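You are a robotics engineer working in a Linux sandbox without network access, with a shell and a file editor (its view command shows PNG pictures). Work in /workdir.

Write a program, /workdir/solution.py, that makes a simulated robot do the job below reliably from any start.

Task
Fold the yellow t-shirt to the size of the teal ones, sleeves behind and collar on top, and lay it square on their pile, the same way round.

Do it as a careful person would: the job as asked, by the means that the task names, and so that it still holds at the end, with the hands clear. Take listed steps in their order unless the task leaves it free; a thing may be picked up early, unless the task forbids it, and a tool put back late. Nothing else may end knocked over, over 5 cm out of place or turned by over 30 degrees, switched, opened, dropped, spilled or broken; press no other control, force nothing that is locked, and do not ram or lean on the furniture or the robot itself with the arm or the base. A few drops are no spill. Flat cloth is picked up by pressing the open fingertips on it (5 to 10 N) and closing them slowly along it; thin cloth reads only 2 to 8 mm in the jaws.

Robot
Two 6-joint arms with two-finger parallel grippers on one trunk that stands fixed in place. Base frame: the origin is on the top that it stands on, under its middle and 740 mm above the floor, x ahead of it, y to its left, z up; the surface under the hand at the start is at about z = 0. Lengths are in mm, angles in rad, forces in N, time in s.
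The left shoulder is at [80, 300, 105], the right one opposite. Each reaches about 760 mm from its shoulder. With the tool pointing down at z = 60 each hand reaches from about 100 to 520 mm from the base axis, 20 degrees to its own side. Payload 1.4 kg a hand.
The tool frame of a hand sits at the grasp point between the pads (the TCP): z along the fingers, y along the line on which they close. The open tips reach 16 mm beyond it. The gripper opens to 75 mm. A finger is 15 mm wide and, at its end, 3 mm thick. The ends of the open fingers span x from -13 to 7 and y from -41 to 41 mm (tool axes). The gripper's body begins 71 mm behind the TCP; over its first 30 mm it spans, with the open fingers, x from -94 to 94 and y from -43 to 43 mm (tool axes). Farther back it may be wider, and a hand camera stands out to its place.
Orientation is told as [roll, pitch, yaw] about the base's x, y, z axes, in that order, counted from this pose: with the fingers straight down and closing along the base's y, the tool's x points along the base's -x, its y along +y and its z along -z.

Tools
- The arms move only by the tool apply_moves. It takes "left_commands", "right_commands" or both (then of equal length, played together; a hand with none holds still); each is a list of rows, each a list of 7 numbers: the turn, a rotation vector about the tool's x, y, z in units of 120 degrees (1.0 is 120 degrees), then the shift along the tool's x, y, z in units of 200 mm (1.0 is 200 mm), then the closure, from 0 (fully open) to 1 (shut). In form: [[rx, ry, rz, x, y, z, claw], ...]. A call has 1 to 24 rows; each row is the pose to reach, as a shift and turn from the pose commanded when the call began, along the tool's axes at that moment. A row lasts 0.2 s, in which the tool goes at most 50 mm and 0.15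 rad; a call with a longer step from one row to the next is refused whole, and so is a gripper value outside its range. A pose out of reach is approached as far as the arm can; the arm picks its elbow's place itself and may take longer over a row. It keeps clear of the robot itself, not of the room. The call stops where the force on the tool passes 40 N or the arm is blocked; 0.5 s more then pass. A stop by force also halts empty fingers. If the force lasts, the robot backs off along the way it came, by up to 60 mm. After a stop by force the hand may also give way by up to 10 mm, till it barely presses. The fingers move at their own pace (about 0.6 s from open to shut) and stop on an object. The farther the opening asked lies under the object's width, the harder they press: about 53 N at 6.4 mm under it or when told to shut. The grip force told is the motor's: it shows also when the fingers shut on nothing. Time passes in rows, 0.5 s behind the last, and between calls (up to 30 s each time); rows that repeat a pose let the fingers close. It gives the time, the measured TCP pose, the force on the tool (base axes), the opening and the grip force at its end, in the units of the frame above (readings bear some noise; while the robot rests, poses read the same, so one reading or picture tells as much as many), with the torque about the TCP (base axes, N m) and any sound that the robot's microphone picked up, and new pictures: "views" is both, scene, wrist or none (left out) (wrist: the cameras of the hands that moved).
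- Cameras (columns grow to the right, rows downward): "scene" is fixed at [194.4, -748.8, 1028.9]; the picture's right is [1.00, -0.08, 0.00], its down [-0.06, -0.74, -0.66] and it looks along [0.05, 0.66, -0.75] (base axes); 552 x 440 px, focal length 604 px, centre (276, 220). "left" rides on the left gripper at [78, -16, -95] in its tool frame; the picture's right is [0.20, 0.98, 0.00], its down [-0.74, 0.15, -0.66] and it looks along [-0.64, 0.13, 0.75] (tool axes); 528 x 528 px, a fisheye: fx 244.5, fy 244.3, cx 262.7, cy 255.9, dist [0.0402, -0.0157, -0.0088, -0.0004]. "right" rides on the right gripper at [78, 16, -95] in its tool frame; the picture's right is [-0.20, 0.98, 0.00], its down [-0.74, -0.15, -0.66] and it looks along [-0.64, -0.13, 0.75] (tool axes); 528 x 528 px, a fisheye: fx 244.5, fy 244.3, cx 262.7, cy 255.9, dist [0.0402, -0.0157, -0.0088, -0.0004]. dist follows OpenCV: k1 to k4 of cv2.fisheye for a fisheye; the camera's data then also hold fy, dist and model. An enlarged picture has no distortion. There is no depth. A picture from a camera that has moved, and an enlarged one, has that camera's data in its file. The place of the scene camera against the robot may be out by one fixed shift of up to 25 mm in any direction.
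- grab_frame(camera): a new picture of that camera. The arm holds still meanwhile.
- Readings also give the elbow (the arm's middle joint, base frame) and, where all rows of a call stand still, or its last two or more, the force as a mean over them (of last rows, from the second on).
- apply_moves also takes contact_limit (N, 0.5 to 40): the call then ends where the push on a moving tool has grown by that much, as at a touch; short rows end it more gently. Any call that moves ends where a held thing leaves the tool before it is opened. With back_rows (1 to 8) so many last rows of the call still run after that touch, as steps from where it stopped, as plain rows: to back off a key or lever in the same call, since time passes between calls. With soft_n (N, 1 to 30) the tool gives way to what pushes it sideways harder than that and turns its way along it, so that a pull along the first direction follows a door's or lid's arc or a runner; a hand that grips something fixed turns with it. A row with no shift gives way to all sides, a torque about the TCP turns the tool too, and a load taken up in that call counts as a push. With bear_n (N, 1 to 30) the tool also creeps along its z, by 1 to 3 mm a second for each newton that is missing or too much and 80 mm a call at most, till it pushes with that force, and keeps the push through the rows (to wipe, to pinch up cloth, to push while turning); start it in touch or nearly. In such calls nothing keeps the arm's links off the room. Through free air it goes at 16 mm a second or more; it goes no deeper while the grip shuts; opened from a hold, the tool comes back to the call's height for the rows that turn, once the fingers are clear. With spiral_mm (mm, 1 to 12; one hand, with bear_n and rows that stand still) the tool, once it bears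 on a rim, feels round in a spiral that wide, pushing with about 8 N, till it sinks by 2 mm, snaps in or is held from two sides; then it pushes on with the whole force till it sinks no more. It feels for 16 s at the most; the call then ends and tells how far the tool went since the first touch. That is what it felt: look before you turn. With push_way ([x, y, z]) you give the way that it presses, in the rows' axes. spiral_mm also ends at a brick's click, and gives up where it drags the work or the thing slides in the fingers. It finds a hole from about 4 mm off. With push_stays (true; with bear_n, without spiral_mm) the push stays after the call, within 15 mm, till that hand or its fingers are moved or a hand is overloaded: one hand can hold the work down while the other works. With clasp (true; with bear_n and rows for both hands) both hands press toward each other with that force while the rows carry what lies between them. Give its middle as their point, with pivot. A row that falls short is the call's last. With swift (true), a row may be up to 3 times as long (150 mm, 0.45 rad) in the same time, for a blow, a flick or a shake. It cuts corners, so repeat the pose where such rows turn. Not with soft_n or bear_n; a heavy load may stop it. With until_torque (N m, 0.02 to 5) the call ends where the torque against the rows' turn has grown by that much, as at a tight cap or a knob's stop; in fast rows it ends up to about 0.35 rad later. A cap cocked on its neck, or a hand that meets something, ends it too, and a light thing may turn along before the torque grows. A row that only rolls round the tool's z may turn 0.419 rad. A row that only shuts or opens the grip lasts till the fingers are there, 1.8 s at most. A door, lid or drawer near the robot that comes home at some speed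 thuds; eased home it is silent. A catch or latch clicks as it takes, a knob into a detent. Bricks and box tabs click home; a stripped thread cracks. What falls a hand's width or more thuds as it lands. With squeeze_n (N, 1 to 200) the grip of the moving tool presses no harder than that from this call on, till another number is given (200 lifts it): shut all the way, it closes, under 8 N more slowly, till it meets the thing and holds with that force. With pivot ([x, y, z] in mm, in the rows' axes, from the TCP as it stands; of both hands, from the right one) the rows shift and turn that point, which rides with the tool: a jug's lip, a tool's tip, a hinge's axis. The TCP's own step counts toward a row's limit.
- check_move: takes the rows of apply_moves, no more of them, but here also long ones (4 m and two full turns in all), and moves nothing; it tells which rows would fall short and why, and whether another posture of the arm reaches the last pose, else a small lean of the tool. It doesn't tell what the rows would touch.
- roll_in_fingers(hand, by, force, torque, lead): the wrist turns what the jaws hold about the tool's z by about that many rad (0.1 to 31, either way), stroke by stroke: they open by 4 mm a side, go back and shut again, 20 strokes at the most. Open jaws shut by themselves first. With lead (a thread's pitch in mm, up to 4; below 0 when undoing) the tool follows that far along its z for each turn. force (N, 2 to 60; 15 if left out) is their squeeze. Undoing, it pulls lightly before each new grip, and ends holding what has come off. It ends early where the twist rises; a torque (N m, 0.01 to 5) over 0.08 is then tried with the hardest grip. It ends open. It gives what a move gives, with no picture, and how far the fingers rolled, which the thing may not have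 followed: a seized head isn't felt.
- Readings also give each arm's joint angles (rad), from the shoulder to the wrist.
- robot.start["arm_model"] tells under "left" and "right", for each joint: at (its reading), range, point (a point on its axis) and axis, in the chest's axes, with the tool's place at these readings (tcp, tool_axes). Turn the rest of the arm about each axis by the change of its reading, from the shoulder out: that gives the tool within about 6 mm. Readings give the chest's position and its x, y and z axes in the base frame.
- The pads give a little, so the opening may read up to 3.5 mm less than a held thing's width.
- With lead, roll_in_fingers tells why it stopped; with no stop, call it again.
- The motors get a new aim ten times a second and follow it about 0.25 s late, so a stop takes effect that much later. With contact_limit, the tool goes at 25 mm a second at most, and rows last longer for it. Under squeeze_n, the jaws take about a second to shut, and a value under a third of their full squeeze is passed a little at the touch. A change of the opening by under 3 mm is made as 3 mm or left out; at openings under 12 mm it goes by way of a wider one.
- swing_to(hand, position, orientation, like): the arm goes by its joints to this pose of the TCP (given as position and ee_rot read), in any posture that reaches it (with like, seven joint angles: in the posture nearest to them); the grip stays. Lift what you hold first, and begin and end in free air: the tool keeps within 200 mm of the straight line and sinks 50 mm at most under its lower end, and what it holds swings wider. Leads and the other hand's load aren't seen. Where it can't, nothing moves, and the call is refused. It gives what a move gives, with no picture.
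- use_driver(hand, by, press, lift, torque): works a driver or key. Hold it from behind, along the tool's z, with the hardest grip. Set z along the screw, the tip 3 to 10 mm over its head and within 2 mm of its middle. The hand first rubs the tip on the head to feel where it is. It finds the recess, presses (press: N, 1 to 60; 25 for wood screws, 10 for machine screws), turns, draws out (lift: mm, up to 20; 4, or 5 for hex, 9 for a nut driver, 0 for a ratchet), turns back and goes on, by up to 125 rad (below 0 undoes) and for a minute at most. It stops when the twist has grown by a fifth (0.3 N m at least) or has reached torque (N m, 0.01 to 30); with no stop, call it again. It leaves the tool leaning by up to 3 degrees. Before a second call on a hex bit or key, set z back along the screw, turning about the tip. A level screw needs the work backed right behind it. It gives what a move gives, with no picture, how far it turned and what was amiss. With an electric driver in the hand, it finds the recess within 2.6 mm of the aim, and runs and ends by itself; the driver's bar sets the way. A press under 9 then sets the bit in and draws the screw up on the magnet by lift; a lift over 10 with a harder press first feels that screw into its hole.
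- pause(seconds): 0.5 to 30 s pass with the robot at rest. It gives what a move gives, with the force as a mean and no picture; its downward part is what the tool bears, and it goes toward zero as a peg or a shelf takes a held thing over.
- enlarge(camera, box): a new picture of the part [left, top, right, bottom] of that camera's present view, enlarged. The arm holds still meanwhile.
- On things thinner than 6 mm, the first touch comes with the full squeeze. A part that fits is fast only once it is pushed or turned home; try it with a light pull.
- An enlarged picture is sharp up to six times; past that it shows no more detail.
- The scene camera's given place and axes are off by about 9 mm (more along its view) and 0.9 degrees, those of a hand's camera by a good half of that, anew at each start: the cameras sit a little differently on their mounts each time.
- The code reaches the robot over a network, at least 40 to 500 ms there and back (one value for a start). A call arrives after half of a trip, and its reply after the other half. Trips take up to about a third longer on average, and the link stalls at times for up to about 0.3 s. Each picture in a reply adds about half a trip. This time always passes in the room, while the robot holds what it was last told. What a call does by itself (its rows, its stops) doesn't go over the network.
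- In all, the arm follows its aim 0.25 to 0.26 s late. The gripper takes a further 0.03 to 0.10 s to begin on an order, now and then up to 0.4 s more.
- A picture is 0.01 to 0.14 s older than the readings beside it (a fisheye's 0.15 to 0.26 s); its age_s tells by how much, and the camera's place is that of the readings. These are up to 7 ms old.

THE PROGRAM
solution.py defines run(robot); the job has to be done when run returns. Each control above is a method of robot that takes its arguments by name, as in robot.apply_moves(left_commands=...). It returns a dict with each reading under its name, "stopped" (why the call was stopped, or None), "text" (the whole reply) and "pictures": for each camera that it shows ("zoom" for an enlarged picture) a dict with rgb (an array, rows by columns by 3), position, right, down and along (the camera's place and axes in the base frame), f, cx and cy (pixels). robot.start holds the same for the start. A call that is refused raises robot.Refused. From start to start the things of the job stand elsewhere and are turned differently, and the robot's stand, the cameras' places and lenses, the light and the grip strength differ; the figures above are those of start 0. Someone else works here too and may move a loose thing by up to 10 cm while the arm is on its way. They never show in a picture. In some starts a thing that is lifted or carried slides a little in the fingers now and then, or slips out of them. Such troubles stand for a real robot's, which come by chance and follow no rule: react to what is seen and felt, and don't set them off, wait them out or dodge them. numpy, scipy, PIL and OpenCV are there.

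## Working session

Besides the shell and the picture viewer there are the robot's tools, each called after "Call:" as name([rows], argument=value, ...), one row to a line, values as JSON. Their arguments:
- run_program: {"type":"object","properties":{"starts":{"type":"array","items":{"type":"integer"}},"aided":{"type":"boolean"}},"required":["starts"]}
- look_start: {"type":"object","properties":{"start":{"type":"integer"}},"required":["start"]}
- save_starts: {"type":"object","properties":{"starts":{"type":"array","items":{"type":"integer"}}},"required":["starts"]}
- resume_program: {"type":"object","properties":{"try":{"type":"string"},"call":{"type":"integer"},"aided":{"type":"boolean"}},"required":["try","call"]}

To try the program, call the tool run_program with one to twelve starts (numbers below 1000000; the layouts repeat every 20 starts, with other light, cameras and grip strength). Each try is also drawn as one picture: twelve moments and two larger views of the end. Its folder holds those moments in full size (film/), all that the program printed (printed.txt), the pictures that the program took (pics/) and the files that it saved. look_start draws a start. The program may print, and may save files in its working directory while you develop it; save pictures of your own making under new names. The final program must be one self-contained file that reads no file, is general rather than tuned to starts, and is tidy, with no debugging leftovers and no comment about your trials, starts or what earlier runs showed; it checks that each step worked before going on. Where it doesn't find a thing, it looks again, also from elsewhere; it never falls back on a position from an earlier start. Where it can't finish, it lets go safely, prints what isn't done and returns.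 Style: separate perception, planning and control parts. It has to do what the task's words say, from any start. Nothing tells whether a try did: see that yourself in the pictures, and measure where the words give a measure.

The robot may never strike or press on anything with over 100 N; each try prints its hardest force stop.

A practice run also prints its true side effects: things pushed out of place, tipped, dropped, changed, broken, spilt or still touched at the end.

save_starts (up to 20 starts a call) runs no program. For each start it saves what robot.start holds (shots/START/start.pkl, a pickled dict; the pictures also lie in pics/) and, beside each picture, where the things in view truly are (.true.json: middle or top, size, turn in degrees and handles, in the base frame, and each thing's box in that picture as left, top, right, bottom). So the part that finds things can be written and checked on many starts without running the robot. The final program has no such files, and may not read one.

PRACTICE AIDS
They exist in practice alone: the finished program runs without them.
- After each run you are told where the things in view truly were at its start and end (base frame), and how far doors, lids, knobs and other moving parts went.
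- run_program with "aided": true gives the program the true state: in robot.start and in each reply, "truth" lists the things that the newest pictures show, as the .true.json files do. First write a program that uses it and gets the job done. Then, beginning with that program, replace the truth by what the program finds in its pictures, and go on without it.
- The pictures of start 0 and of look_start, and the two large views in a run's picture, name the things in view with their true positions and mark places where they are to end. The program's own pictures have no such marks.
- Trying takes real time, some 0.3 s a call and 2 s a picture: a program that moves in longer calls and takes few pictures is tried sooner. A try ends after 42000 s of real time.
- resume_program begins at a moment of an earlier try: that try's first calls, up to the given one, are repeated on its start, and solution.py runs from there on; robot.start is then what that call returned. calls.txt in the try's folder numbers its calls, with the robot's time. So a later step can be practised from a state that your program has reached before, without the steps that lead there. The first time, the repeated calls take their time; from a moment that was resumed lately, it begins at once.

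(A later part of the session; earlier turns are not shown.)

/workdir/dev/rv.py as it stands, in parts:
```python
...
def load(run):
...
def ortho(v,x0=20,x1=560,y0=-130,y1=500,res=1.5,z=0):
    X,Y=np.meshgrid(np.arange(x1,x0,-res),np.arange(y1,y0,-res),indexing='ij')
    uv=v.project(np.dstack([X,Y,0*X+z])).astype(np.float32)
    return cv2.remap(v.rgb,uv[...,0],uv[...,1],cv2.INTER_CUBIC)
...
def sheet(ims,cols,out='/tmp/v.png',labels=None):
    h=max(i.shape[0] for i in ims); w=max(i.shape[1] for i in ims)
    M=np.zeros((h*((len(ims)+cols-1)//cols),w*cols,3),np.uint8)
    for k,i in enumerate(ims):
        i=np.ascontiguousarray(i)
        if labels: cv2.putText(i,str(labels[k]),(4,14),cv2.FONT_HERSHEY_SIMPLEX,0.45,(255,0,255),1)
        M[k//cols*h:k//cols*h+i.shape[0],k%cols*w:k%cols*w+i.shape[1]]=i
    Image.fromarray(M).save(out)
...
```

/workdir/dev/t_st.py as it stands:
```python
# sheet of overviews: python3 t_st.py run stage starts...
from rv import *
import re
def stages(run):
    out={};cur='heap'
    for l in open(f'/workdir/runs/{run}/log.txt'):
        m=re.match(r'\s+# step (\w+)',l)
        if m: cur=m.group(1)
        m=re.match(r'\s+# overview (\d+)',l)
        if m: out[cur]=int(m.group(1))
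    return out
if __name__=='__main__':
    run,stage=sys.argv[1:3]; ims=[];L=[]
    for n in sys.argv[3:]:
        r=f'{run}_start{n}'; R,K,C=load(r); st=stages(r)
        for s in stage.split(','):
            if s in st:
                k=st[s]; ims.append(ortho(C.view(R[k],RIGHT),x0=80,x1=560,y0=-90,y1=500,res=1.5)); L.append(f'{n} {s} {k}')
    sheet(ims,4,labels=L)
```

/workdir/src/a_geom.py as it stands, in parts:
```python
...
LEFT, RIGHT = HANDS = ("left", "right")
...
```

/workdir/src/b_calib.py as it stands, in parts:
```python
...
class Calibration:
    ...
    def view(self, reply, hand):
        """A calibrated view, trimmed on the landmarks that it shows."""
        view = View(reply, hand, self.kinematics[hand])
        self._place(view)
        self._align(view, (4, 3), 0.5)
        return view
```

View /tmp/v1.png

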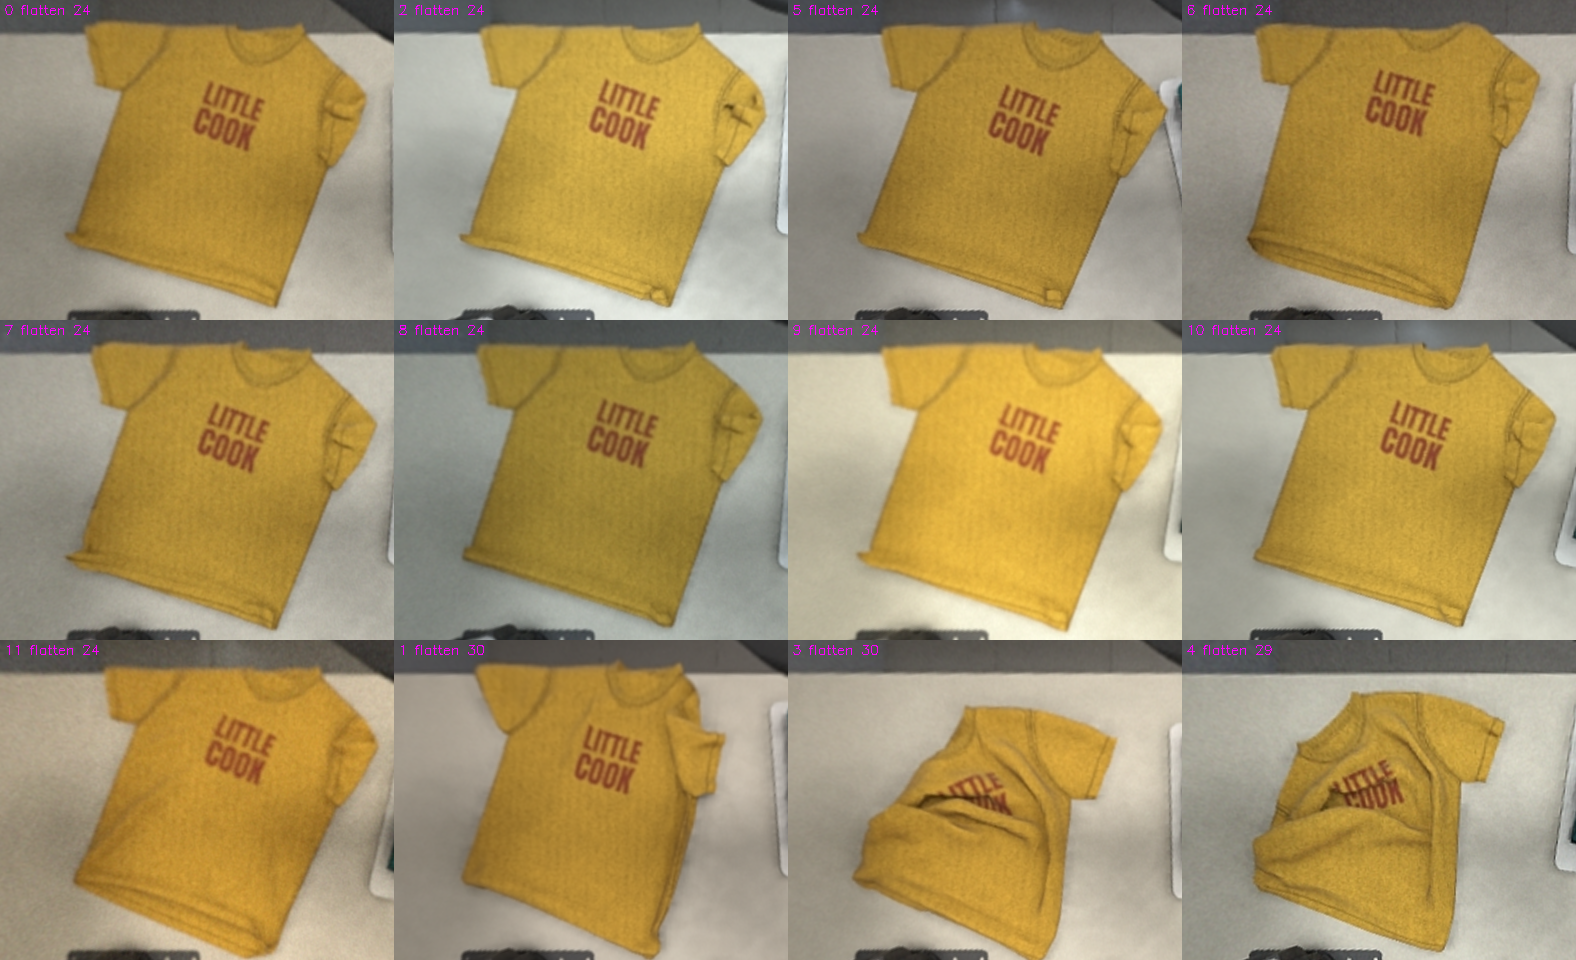

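View /tmp/v.png

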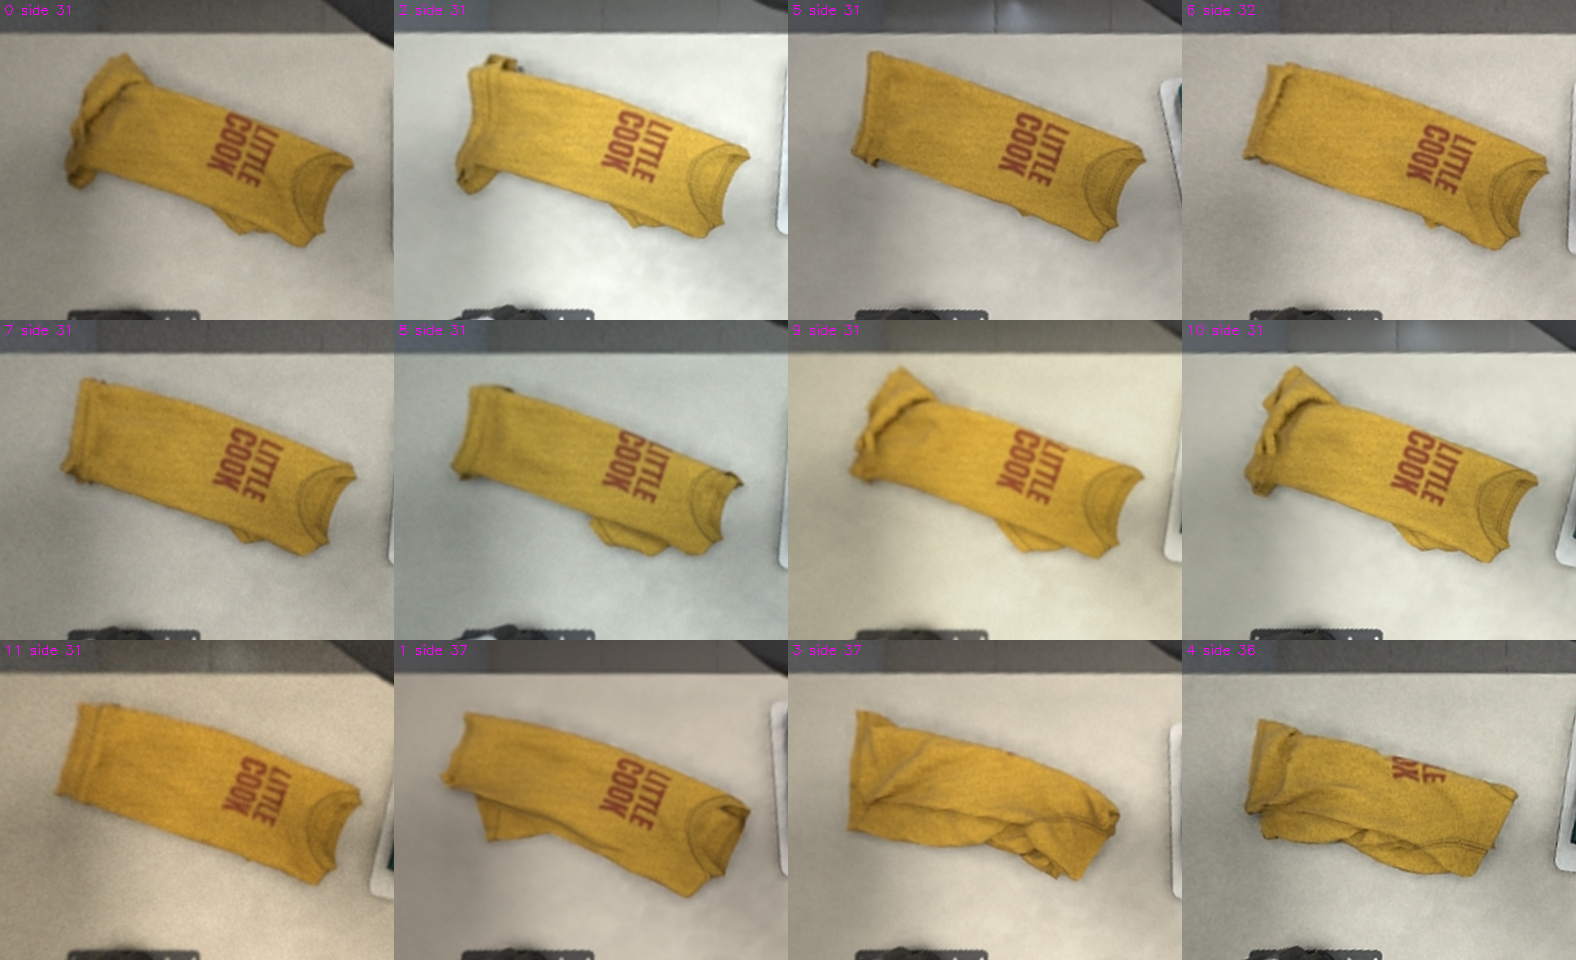

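```bash
cd /workdir; cat > dev/t_sc.py <<'E'
# scene pictures of a run: python3 t_sc.py run first last
from rv import *
ims=[];L=[]
for spec in sys.argv[1:]:
    run,ks=spec.split(':'); R,K,C=load(run); 
    ks=[k for k in R if int(ks.split('-')[0])<=k<=int(ks.split('-')[-1]) and 'scene' in R[k]['pictures']]
    for k in ks:
        im=R[k]['pictures']['scene']['rgb']; ims.append(cv2.resize(im[0:330,170:520],None,fx=1.12,fy=1.12,interpolation=cv2.INTER_CUBIC)); L.append(f'{run[-2:]} {k}')
sheet(ims,4,labels=L)
E
cd dev; python3 t_sc.py 008_start7:22-44; cp /tmp/v.png /tmp/v1.png;  python3 t_sc.py 008_start3:18-30 008_start4:22-29
```

```text
(no output)
```

View /tmp/v1.png

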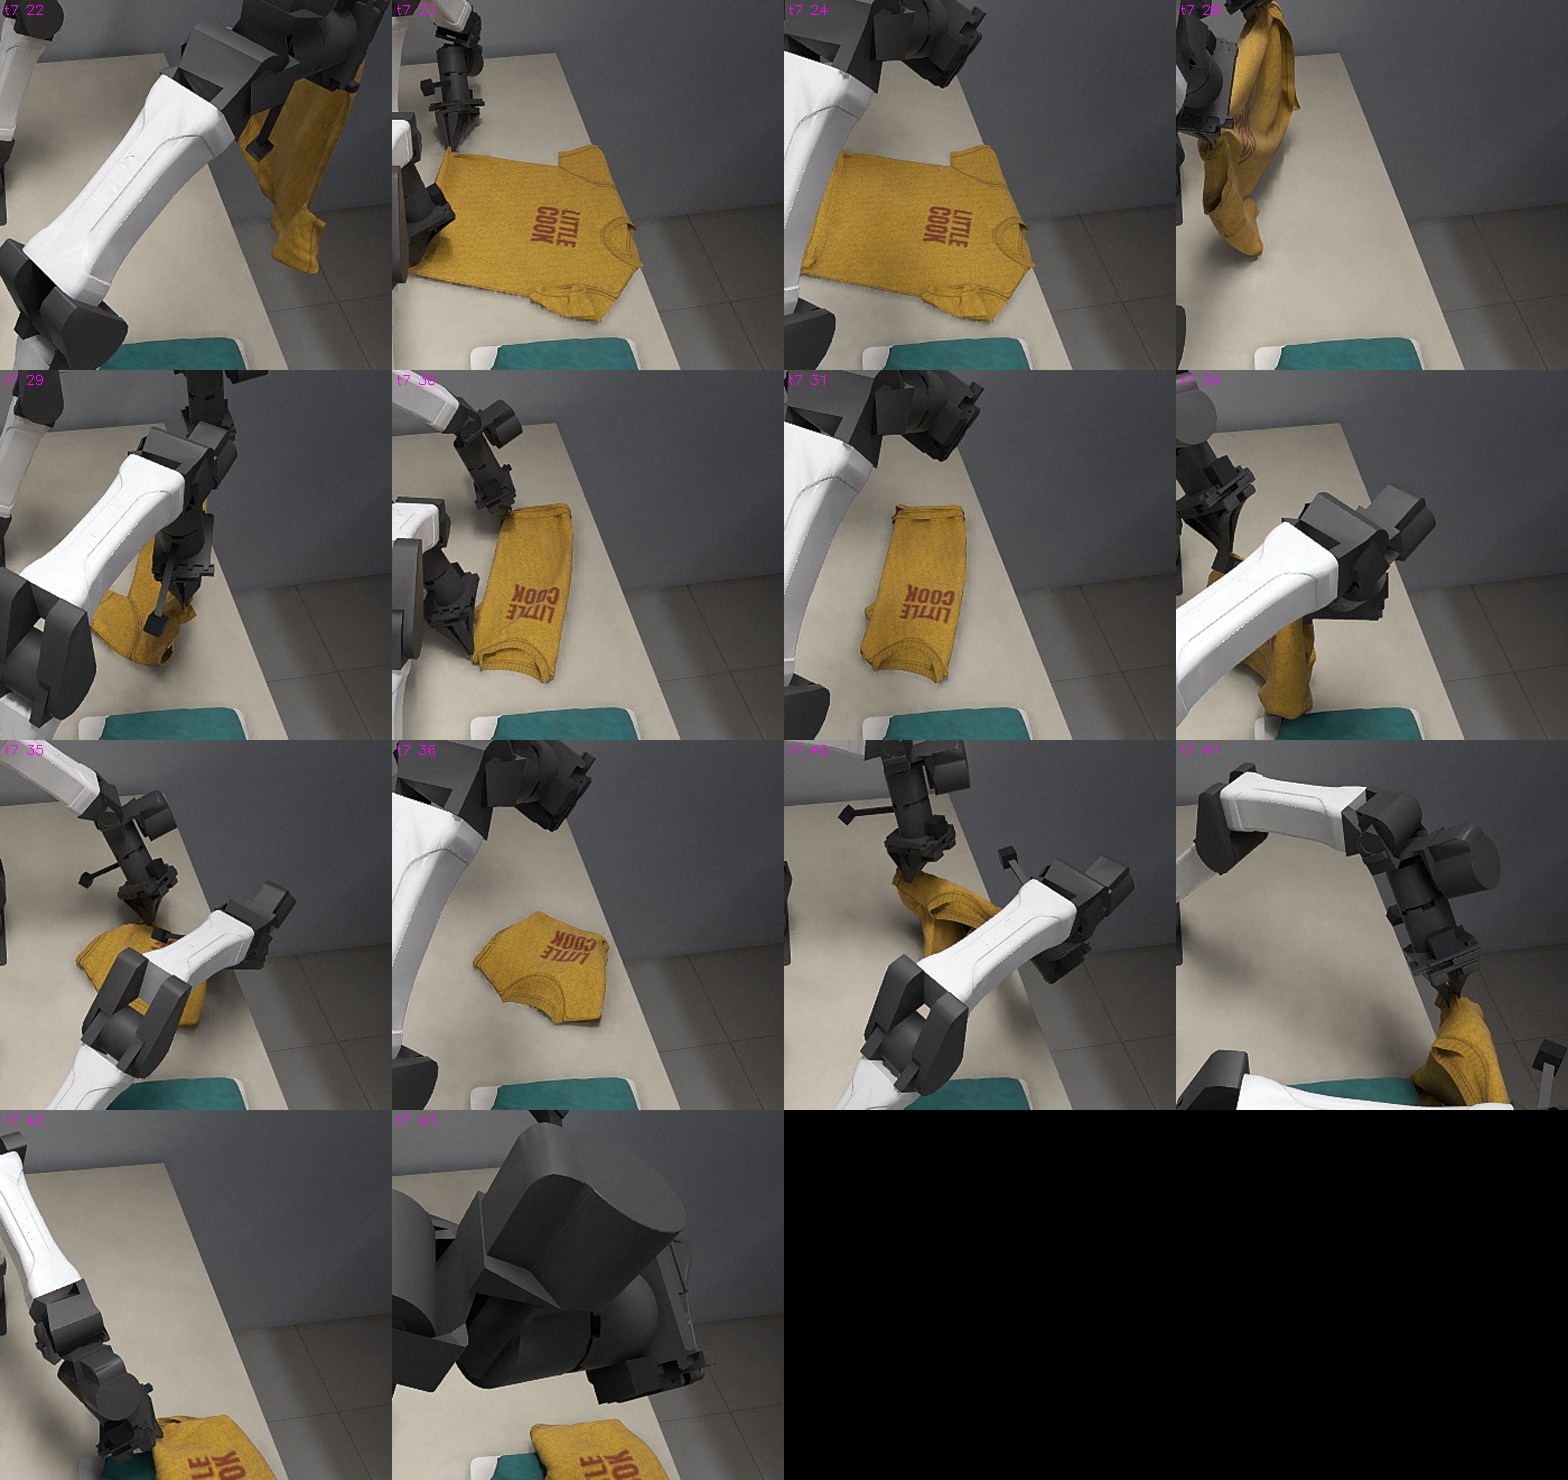

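View /tmp/v.png

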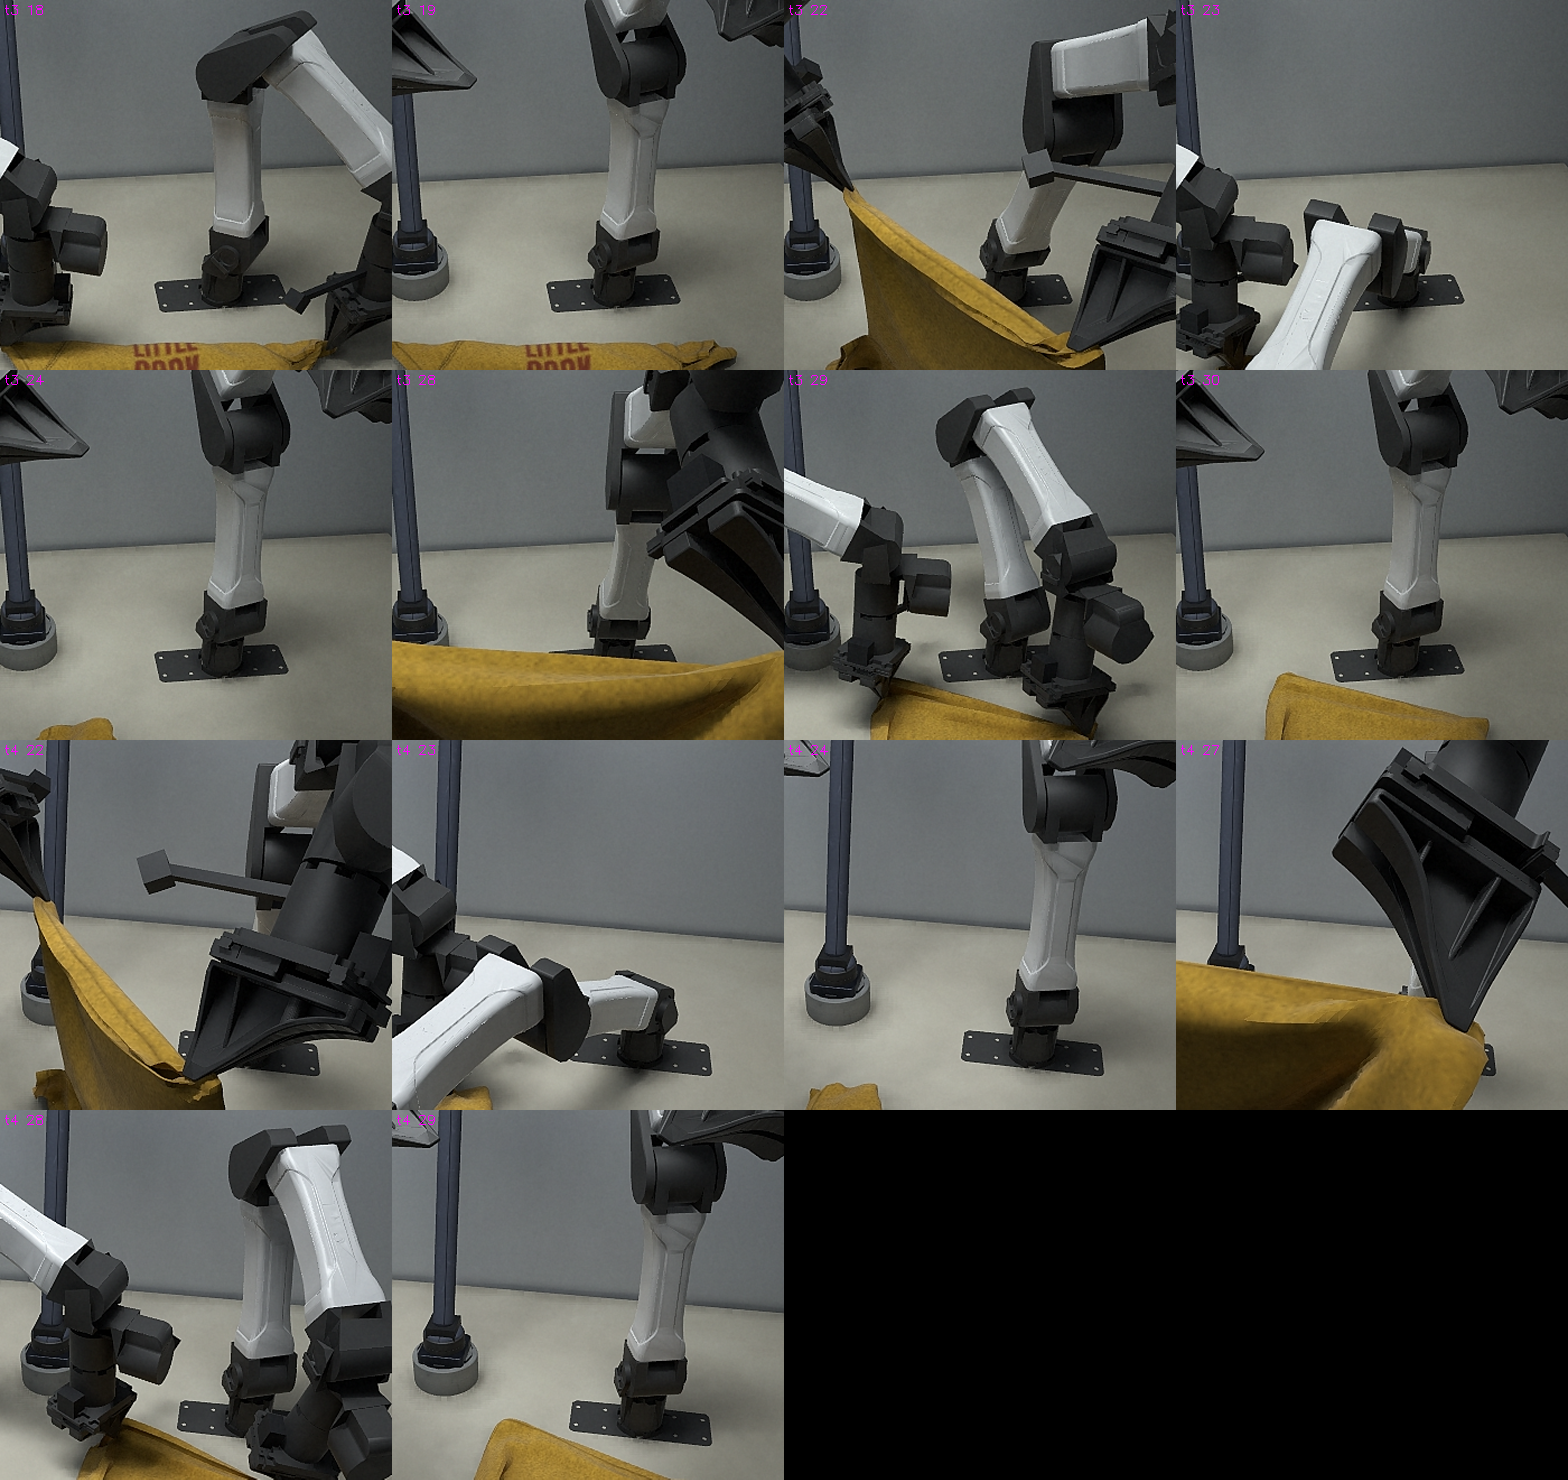

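```bash
cd /workdir/dev; cat > /tmp/t1.py <<'E'
import sys; sys.path.insert(0,'/workdir/dev')
from t_st import *
ims=[];L=[]
for n,ss in ((1,'spread turn'),(3,'spread turn'),(4,'spread turn'),(6,'half'),(7,'half'),(11,'half')):
    r=f'008_start{n}'; R,K,C=load(r); st=stages(r)
    for s in ss.split():
        k=st[s]; ims.append(ortho(C.view(R[k],RIGHT),x0=80,x1=560,y0=-90,y1=500,res=1.5)); L.append(f'{n} {s} {k}')
for n in (7,11):
    R,K,C=load(f'008_start{n}'); k=max(k for k in R if 'right' in R[k]['pictures']); ims.append(ortho(C.view(R[k],RIGHT),x0=160,x1=520,y0=-400,y1=40,res=1.125,z=55)); L.append(f'{n} end')
sheet(ims,4,labels=L)
E
python3 /tmp/t1.py; for n in 3 4; do grep -v 'shirt {' ../runs/008_start$n/log.txt | grep '#\|STOP' | cut -c1-220 | sed -n '9,22p'; done; grep -h 'Oblong(foot' ../runs/008_start*/log.txt | grep -v 'pile\|hems' | sed 's/np.float64//g;s/array//g;s/\(\.[0-9][0-9]\)[0-9]*/\1/g' | awk 'NR<40'; grep -h 'STOP' ../runs/008_start*/log.txt | cut -c1-400
```

```text
   # hems [Oblong(foot=array([471.86, 172.89]), axis=array([-1.  ,  0.07]), length=0.0, width=np.float64(301.4191063424418), top=0.0)]
   # step turn cost 1.6 gap 37 l [470. 312.] (np.float64(1.4998106276390328), array([-0.03, -0.45])) r [450.  35.] (np.float64(0.8998106276390326), array([0.22, 0.27]))
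   # hover l tip [468.6 313.4  50. ] err [-1.3  1.3  2.9] w 36.1 r tip [448.1  35.1  50.8] err [-2.  -0.3  3.7] w 36.1
   # pinched l tip [466.7 313.5   3. ] err [-3.2  1.3  0.9] w 2.8 r tip [449.1  37.7   9.1] err [-1.   2.3  6.9] w 2.3
   # turn station 3 l tip [481.1 227.9 327.6] err [-3.3 -0.4 -2.5] w 2.8 r tip [256.2  69.8 332.5] err [ 0.7 -1.8  2.5] w 2.3
   # turn station 5 l tip [468.5   6.1  13.5] err [-0.7  1.8  6.4] w 2.8 r tip [198.   49.6   9.3] err [3.2 4.  2.2] w 2.1
   # overview 24 area 72565 print 26
   # hems [Oblong(foot=array([338.52,   7.13]), axis=array([0.12, 0.99]), length=0.0, width=np.float64(307.3828954996416), top=0.0)]
   # step flatten cost 4.1 gap 45 l [199.  36.] (np.float64(0.47954878530234296), array([0., 0.])) r [481.   2.] (np.float64(0.12954878530234393), array([0.35, 0.05]))
   # hover l tip [200.9  37.   49.1] err [1.5 1.1 2.1] w 36.1 r tip [480.9   1.9  49.9] err [ 0.2 -0.1  2.8] w 36.1
   # pinched l tip [200.4  36.    2.2] err [0.9 0.2 0.1] w 6.9 r tip [482.2   8.1   9.1] err [1.6 6.1 7. ] w 3.0
   # flatten station 4 l tip [554.6 280.9 430.7] err [-1.  -3.4 -9.4] w 5.8 r tip [531.4  -3.4 433.2] err [-3.8  1.  -7. ] w 2.8
   # flatten station 8 l tip [217.1 372.8   9.7] err [ 5.4 -1.1  2.8] w 5.3 r tip [122.5 108.7  10.3] err [2.5 2.3 3.2] w 2.8
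   # overview 30 area 86622 print 75
   # hems [Oblong(foot=array([472.8 , 175.55]), axis=array([-1.  ,  0.07]), length=0.0, width=np.float64(300.51810971638514), top=0.0)]
   # step turn cost 1.8 gap 33 l [471. 314.] (np.float64(1.800481181107015), array([ 0.07, -0.29])) r [451.  38.] (np.float64(0.9004811811070152), array([0.22, 0.27]))
   # hover l tip [470.8 314.5  50.1] err [-0.1  0.1  3. ] w 35.8 r tip [449.2  39.6  47. ] err [-1.9  1.2 -0.1] w 35.8
   # pinched l tip [465.9 314.4   1.7] err [-5.  -0.  -0.4] w 2.8 r tip [451.7  41.6   9.4] err [0.6 3.1 7.3] w 2.2
   # turn station 3 l tip [480.9 226.8 328.4] err [-3.1 -1.2 -1.7] w 2.5 r tip [256.4  72.  329.4] err [ 0.5  0.1 -0.7] w 2.0
   # turn station 5 l tip [467.3   3.7   9.8] err [-1.5 -0.6  2.7] w 2.5 r tip [198.6  48.9  10. ] err [3.4 3.3 3. ] w 2.0
   # overview 24 area 76484 print 61
   # hems []
   # step flatten cost 3.6 gap 47 l [208.  26.] (np.float64(0.17436242311837222), array([0.3 , 0.05])) r [464.  -6.] (np.float64(0.12436242311837198), array([0.3 , 0.04]))
   # hover l tip [206.8  25.1  50.1] err [-0.8 -1.   3.1] w 36.0 r tip [463.3  -5.   50.2] err [-0.3  1.5  3. ] w 35.5
   # pinched l tip [205.2  31.5   3.6] err [-2.4  5.5  1.6] w 7.5 r tip [463.7   1.    8.6] err [0.1 7.4 6.4] w 4.0
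   # flatten station 4 l tip [553.3 268.6 434.9] err [-1.3 -3.  -5.1] w 3.8 r tip [533.8  11.3 434.4] err [-2.1  2.9 -5.8] w 4.0
   # flatten station 8 l tip [211.4 359.4   8.2] err [ 3.5 -2.6  1.2] w 3.5 r tip [127.6 119.1  10.2] err [3.3 0.6 3.1] w 4.0
   # overview 29 area 93875 print 397
   # Oblong(foot=([149.11, 240.55]), axis=([ 0.94, -0.34]), length=(413.11), width=(322.05), top=0.0)
   # Oblong(foot=([393.98, 368.99]), axis=([-0.35, -0.94]), length=(398.92), width=(144.18), top=0.0)
   # Oblong(foot=([142.94, 252.84]), axis=([ 0.96, -0.29]), length=(412.47), width=(302.51), top=0.0)
   # Oblong(foot=([412.55, 396.4 ]), axis=([-0.4 , -0.92]), length=(438.93), width=(155.22), top=0.0)
   # Oblong(foot=([150.69, 235.01]), axis=([ 0.94, -0.35]), length=(411.82), width=(323.42), top=0.0)
   # Oblong(foot=([402.  , 373.41]), axis=([-0.35, -0.94]), length=(407.49), width=(142.67), top=0.0)
   # Oblong(foot=([131.56, 246.14]), axis=([ 0.92, -0.39]), length=(440.81), width=(316.64), top=0.0)
   # Oblong(foot=([413.03, 386.32]), axis=([-0.35, -0.94]), length=(431.30), width=(162.98), top=0.0)
   # Oblong(foot=([457.22, 208.04]), axis=([-0.73, -0.69]), length=(212.17), width=(253.70), top=0.0)
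   # Oblong(foot=([149.22, 239.25]), axis=([ 0.94, -0.35]), length=(414.54), width=(321.98), top=0.0)
   # Oblong(foot=([401.02, 370.78]), axis=([-0.34, -0.94]), length=(402.13), width=(149.35), top=0.0)
   # Oblong(foot=([138.34, 255.92]), axis=([ 0.93, -0.36]), length=(347.04), width=(257.82), top=0.0)
   # Oblong(foot=([364.97, 400.69]), axis=([-0.25, -0.97]), length=(400.23), width=(161.61), top=0.0)
   # Oblong(foot=([137.35, 249.25]), axis=([ 0.98, -0.2 ]), length=(357.53), width=(276.72), top=0.0)
   # Oblong(foot=([358.81, 395.8 ]), axis=([-0.26, -0.97]), length=(390.84), width=(158.24), top=0.0)
   # Oblong(foot=([146.42, 240.18]), axis=([ 0.92, -0.38]), length=(412.31), width=(319.37), top=0.0)
   # Oblong(foot=([411.73, 382.41]), axis=([-0.35, -0.94]), length=(419.53), width=(151.55), top=0.0)
   # Oblong(foot=([135.14, 249.27]), axis=([ 0.96, -0.28]), length=(423.94), width=(321.13), top=0.0)
   # Oblong(foot=([403.03, 377.  ]), axis=([-0.34, -0.94]), length=(430.41), width=(156.03), top=0.0)
   # Oblong(foot=([419.67, 367.92]), axis=([-0.4 , -0.91]), length=(424.39), width=(154.85), top=0.0)
   # Oblong(foot=([145.63, 237.26]), axis=([ 0.94, -0.35]), length=(412.96), width=(320.51), top=0.0)
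   # Oblong(foot=([412.85, 383.58]), axis=([-0.34, -0.94]), length=(418.48), width=(154.19), top=0.0)
   # Oblong(foot=([453.47, 218.08]), axis=([-0.72, -0.7 ]), length=(220.40), width=(236.91), top=0.0)
   # Oblong(foot=([150.84, 237.97]), axis=([ 0.95, -0.33]), length=(411.48), width=(323.60), top=0.0)
   # Oblong(foot=([407.64, 383.52]), axis=([-0.36, -0.93]), length=(409.38), width=(133.45), top=0.0)
   # Oblong(foot=([146.79, 234.38]), axis=([ 0.93, -0.36]), length=(412.03), width=(320.50), top=0.0)
   # Oblong(foot=([403.52, 372.49]), axis=([-0.35, -0.94]), length=(403.35), width=(138.12), top=0.0)
   # STOPPED a hand fell short of its aim
```

View /tmp/v.png

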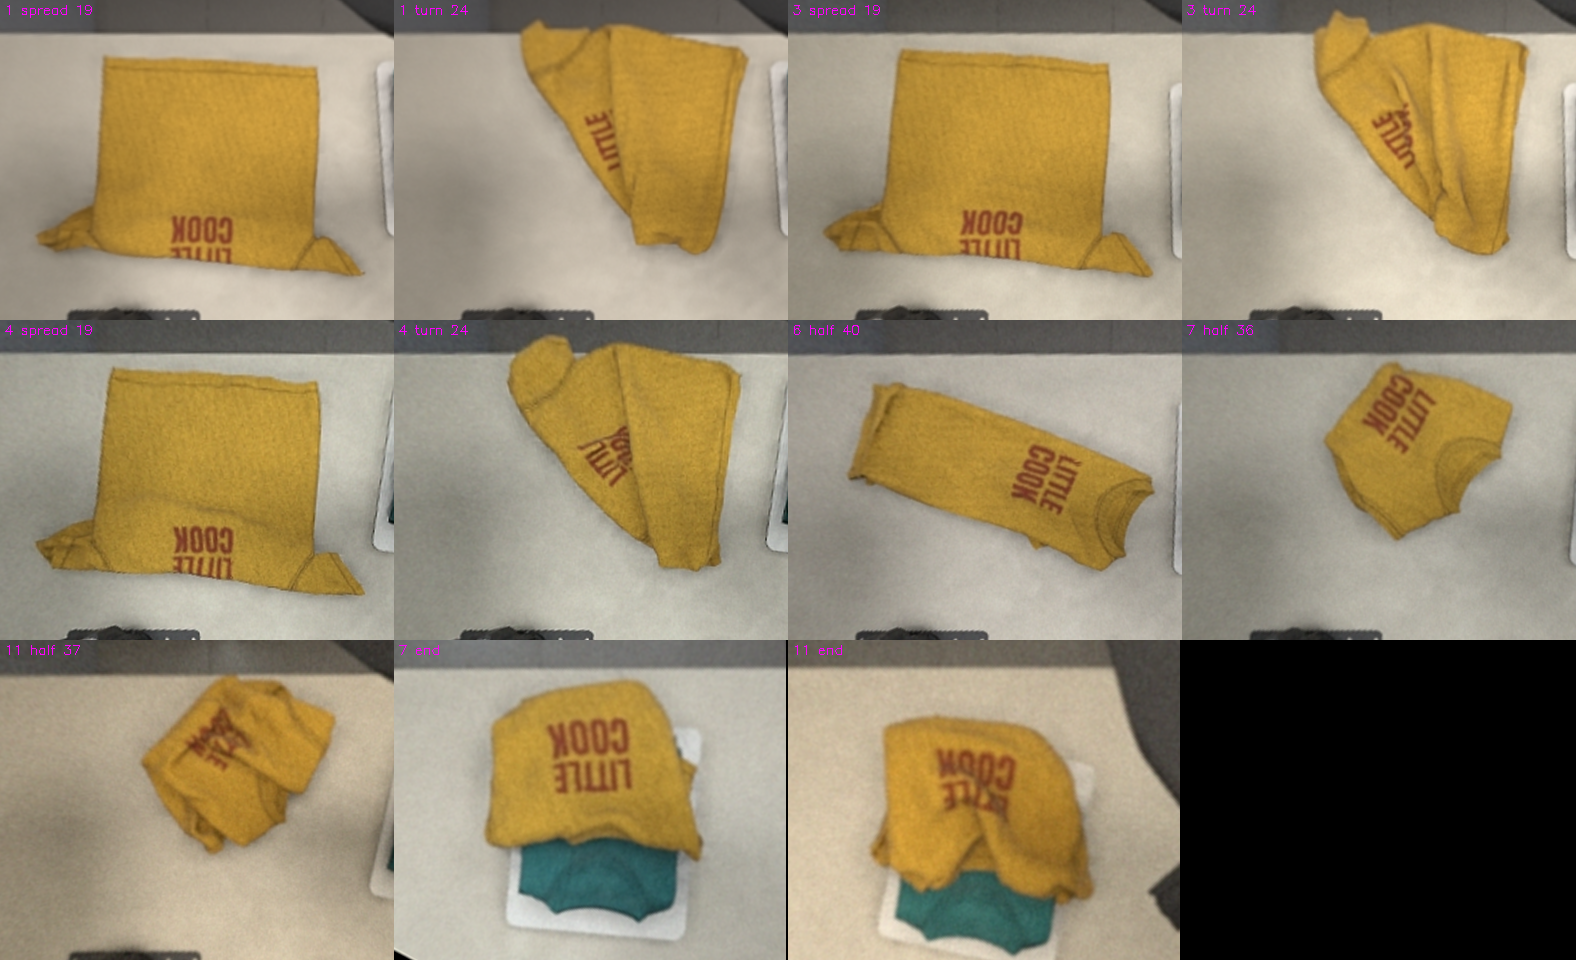

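```bash
cd /workdir/dev; cat > dev_w.py <<'E'
E
rm dev_w.py; cat > t_w.py <<'E'
# wrist pictures: python3 t_w.py run:k[l|r] ...
from rv import *
ims=[];L=[]
for spec in sys.argv[1:]:
    run,ks=spec.split(':'); R,K,C=load(run)
    for k in ks.split(','):
        for c in (k[-1] if k[-1] in 'lrs' else 'lr'):
            n=int(k.rstrip('lrs')); im=R[n]['pictures'][{'l':'left','r':'right','s':'scene'}[c]]['rgb']
            ims.append(cv2.resize(im[:450,30:500] if c!='s' else im[:,46:506],(390,374),interpolation=cv2.INTER_AREA)); L.append(f'{run[9:]} {n}{c}')
sheet(ims,4,labels=L)
E
python3 t_w.py 008_start7:28,34,35,41; grep -h -A12 'step half' ../runs/008_start6/log.txt ../runs/008_start11/log.txt | grep -v 'shirt {' | cut -c1-420
```

```text
   # step half cost 7.7 gap 15 l [268. 200.] (np.float64(-0.35198687297726244), array([ 0.56, -0.21])) r [392. 155.] (np.float64(0.2480131270227371), array([0.59, 0.16]))
33 apply_moves rows 13 t=108.1 real 14/2956 | l [288.4, 203.8, 178.6] F[0.5, 1.7, 0.4] w36.0 g0.1 | r [257.4, -432.8, 336.8] F[0.7, -0.6, 1.1] w36.0 g0.0   
34 apply_moves rows 12 t=110.4 real 12/2967 | l [274.4, 211.7, 94.3] F[-0.6, -1.3, 5.3] w36.0 g0.1 | r [386.8, 154.8, 117.2] F[-8.8, -15.6, -5.5] w36.0 g0.0   right hand out of reach, approached as far as the arm can: row 9 (row 9: the arm would meet the other arm; short by 17.0 mm and 0.035 rad)
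   # hover l tip [272.7 197.2  93.4] err [0. 0. 0.] w 36.0 r tip [392.  156.3 108.8] err [0. 0. 0.] w 36.0
35 apply_moves rows 16 t=111.3 real 4/2971 | l [276.2, 211.5, 74.7] F[-1.5, -0.2, 2.5] w36.0 g0.1 | r [389.6, 153.4, 101.9] F[3.3, 5.0, 2.0] w36.0 g0.0   right hand out of reach, approached as far as the arm can: row 1 (row 1: the arm would meet the other arm; short by 5.0 mm and 0.0 rad)
   # pinched l tip [274.1 197.5  73.3] err [0. 0. 0.] w 36.0 r tip [395.2 154.8  93.6] err [0. 0. 0.] w 36.0
36 apply_moves rows 21 t=112.2 real 6/2977 | l [277.0, 211.3, 58.6] F[-3.1, -0.7, 2.5] w36.0 g0.1 | r [390.0, 154.0, 98.9] F[-8.6, -14.5, -4.4] w36.0 g0.1   right hand out of reach, approached as far as the arm can: row 1 (row 1: the arm would meet the other arm; short by 17.0 mm and 0.035 rad)
   # half station 3 l tip [274.7 197.5  57.8] err [0. 0. 0.] w 36.0 r tip [395.6 154.8  89.7] err [0. 0. 0.] w 36.0
   # STOPPED a hand fell short of its aim
--
   # step half cost 7.1 gap 16 l [273. 211.] (np.float64(-0.6578231119833435), array([ 0.44, -0.34])) r [403. 162.] (np.float64(0.24217688801665663), array([0.64, 0.17]))
32 apply_moves rows 13 t=105.1 real 15/2840 | l [287.9, 208.8, 199.8] F[5.8, 0.7, 5.3] w36.0 g0.1 | r [253.9, -442.0, 345.5] F[0.7, 0.2, 1.2] w35.7 g0.1   
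33 apply_moves rows 12 t=108.1 real 16/2856 | l [267.4, 212.9, 66.1] F[1.4, 1.2, 1.1] w36.0 g0.0 | r [392.6, 171.6, 69.5] F[0.0, 1.3, -0.2] w35.7 g0.0   
   # hover l tip [270.6 210.2  49.6] err [-2.4 -0.7  1.7] w 36.0 r tip [402.6 160.9  49.1] err [-0.8 -1.3  1. ] w 35.7
34 apply_moves rows 14 t=111.6 real 224/3081 | l [273.1, 212.7, 22.6] F[-1.2, 1.3, 8.6] w3.4 g46.5 | r [393.9, 179.1, 32.8] F[-0.4, -1.7, 7.1] w2.7 g50.1   
   # pinched l tip [276.7 210.4   6. ] err [ 3.7 -0.5  3.2] w 3.4 r tip [404.3 168.7  12.7] err [0.9 6.5 9.6] w 2.7
35 apply_moves rows 21 t=116.5 real 201/3282 | l [166.4, 67.9, 247.5] F[1.0, 0.2, -2.4] w3.2 g45.9 | r [270.1, -34.6, 245.4] F[0.6, 1.9, 1.6] w2.4 g50.3   
   # half station 3 l tip [174.3  64.4 228.6] err [-0.1 -1.3  0.7] w 3.2 r tip [272.2 -33.8 226.2] err [-3.3  1.9 -1.8] w 2.4
36 apply_moves rows 15 t=120.2 real 121/3403 | l [364.2, 259.9, 29.9] F[-1.4, -1.8, 2.8] w3.2 g45.5 | r [461.7, 163.1, 34.2] F[5.4, 6.6, 2.8] w2.4 g50.0   
```

View /tmp/v.png

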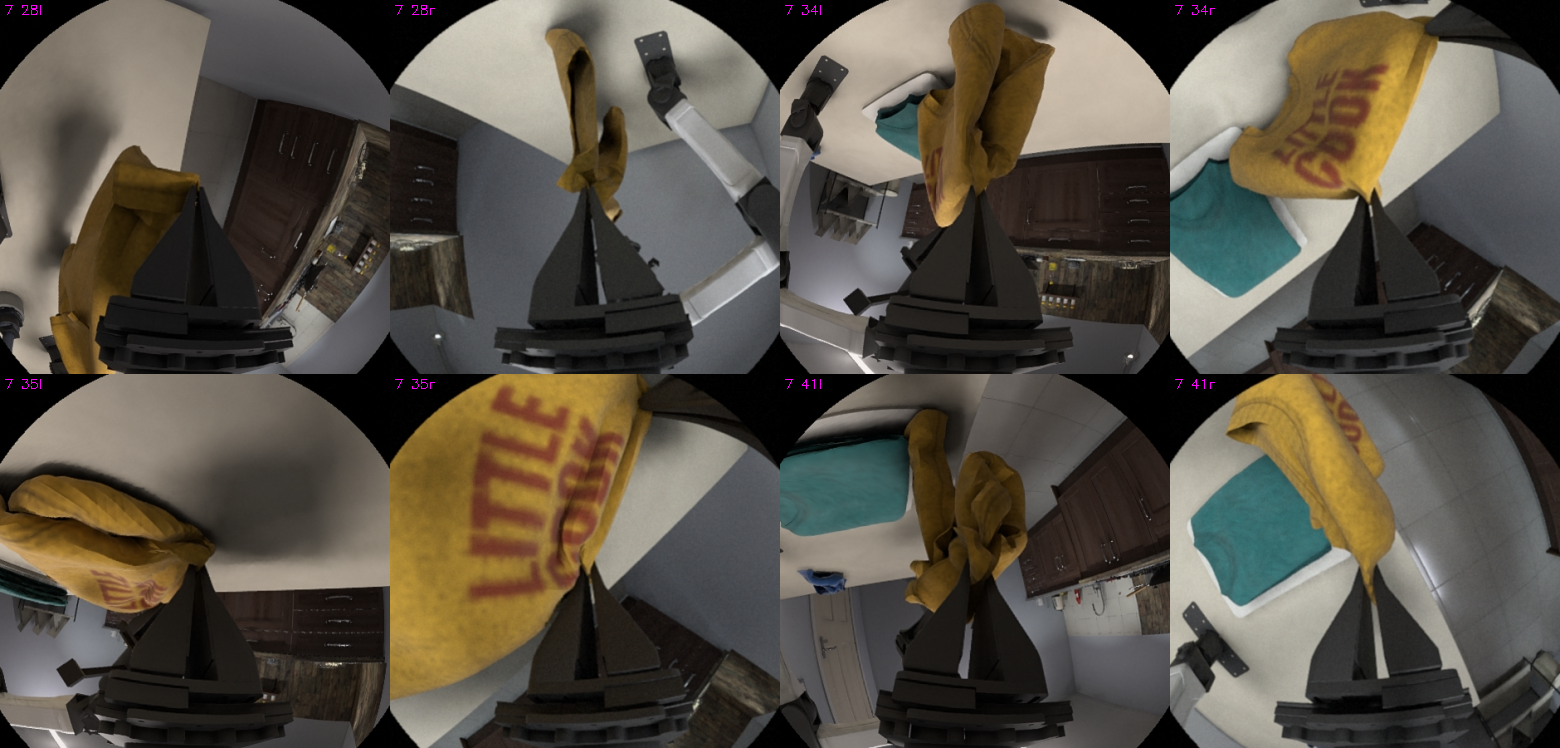

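```bash
cd /workdir/dev; cat > /tmp/t1.py <<'E'
import sys; sys.path.insert(0,'/workdir/dev')
from t_st import *
ims=[];L=[]
def crop(run,k,c,box):
    R,K,C=load(run); im=R[k]['pictures'][c]['rgb'][box[1]:box[3],box[0]:box[2]]; im=cv2.resize(im,(390,390),interpolation=cv2.INTER_CUBIC)
    ims.append((255*(im/255.)**.6).astype(np.uint8)); L.append(f'{run} {k}{c}')
crop('008_start7',28,'right',(140,20,380,260)); crop('008_start7',28,'left',(60,150,320,410)); crop('008_start0',28,'right',(140,20,380,260)); crop('008_start0',28,'left',(60,150,320,410))
crop('008_start7',29,'right',(110,20,410,320)); crop('008_start0',29,'left',(80,50,400,370)); crop('008_start0',30,'left',(80,20,440,380)); crop('008_start6',23,'right',(80,20,440,380))
sheet(ims,4,labels=L)
E
python3 /tmp/t1.py
```

```text
(no output)
```

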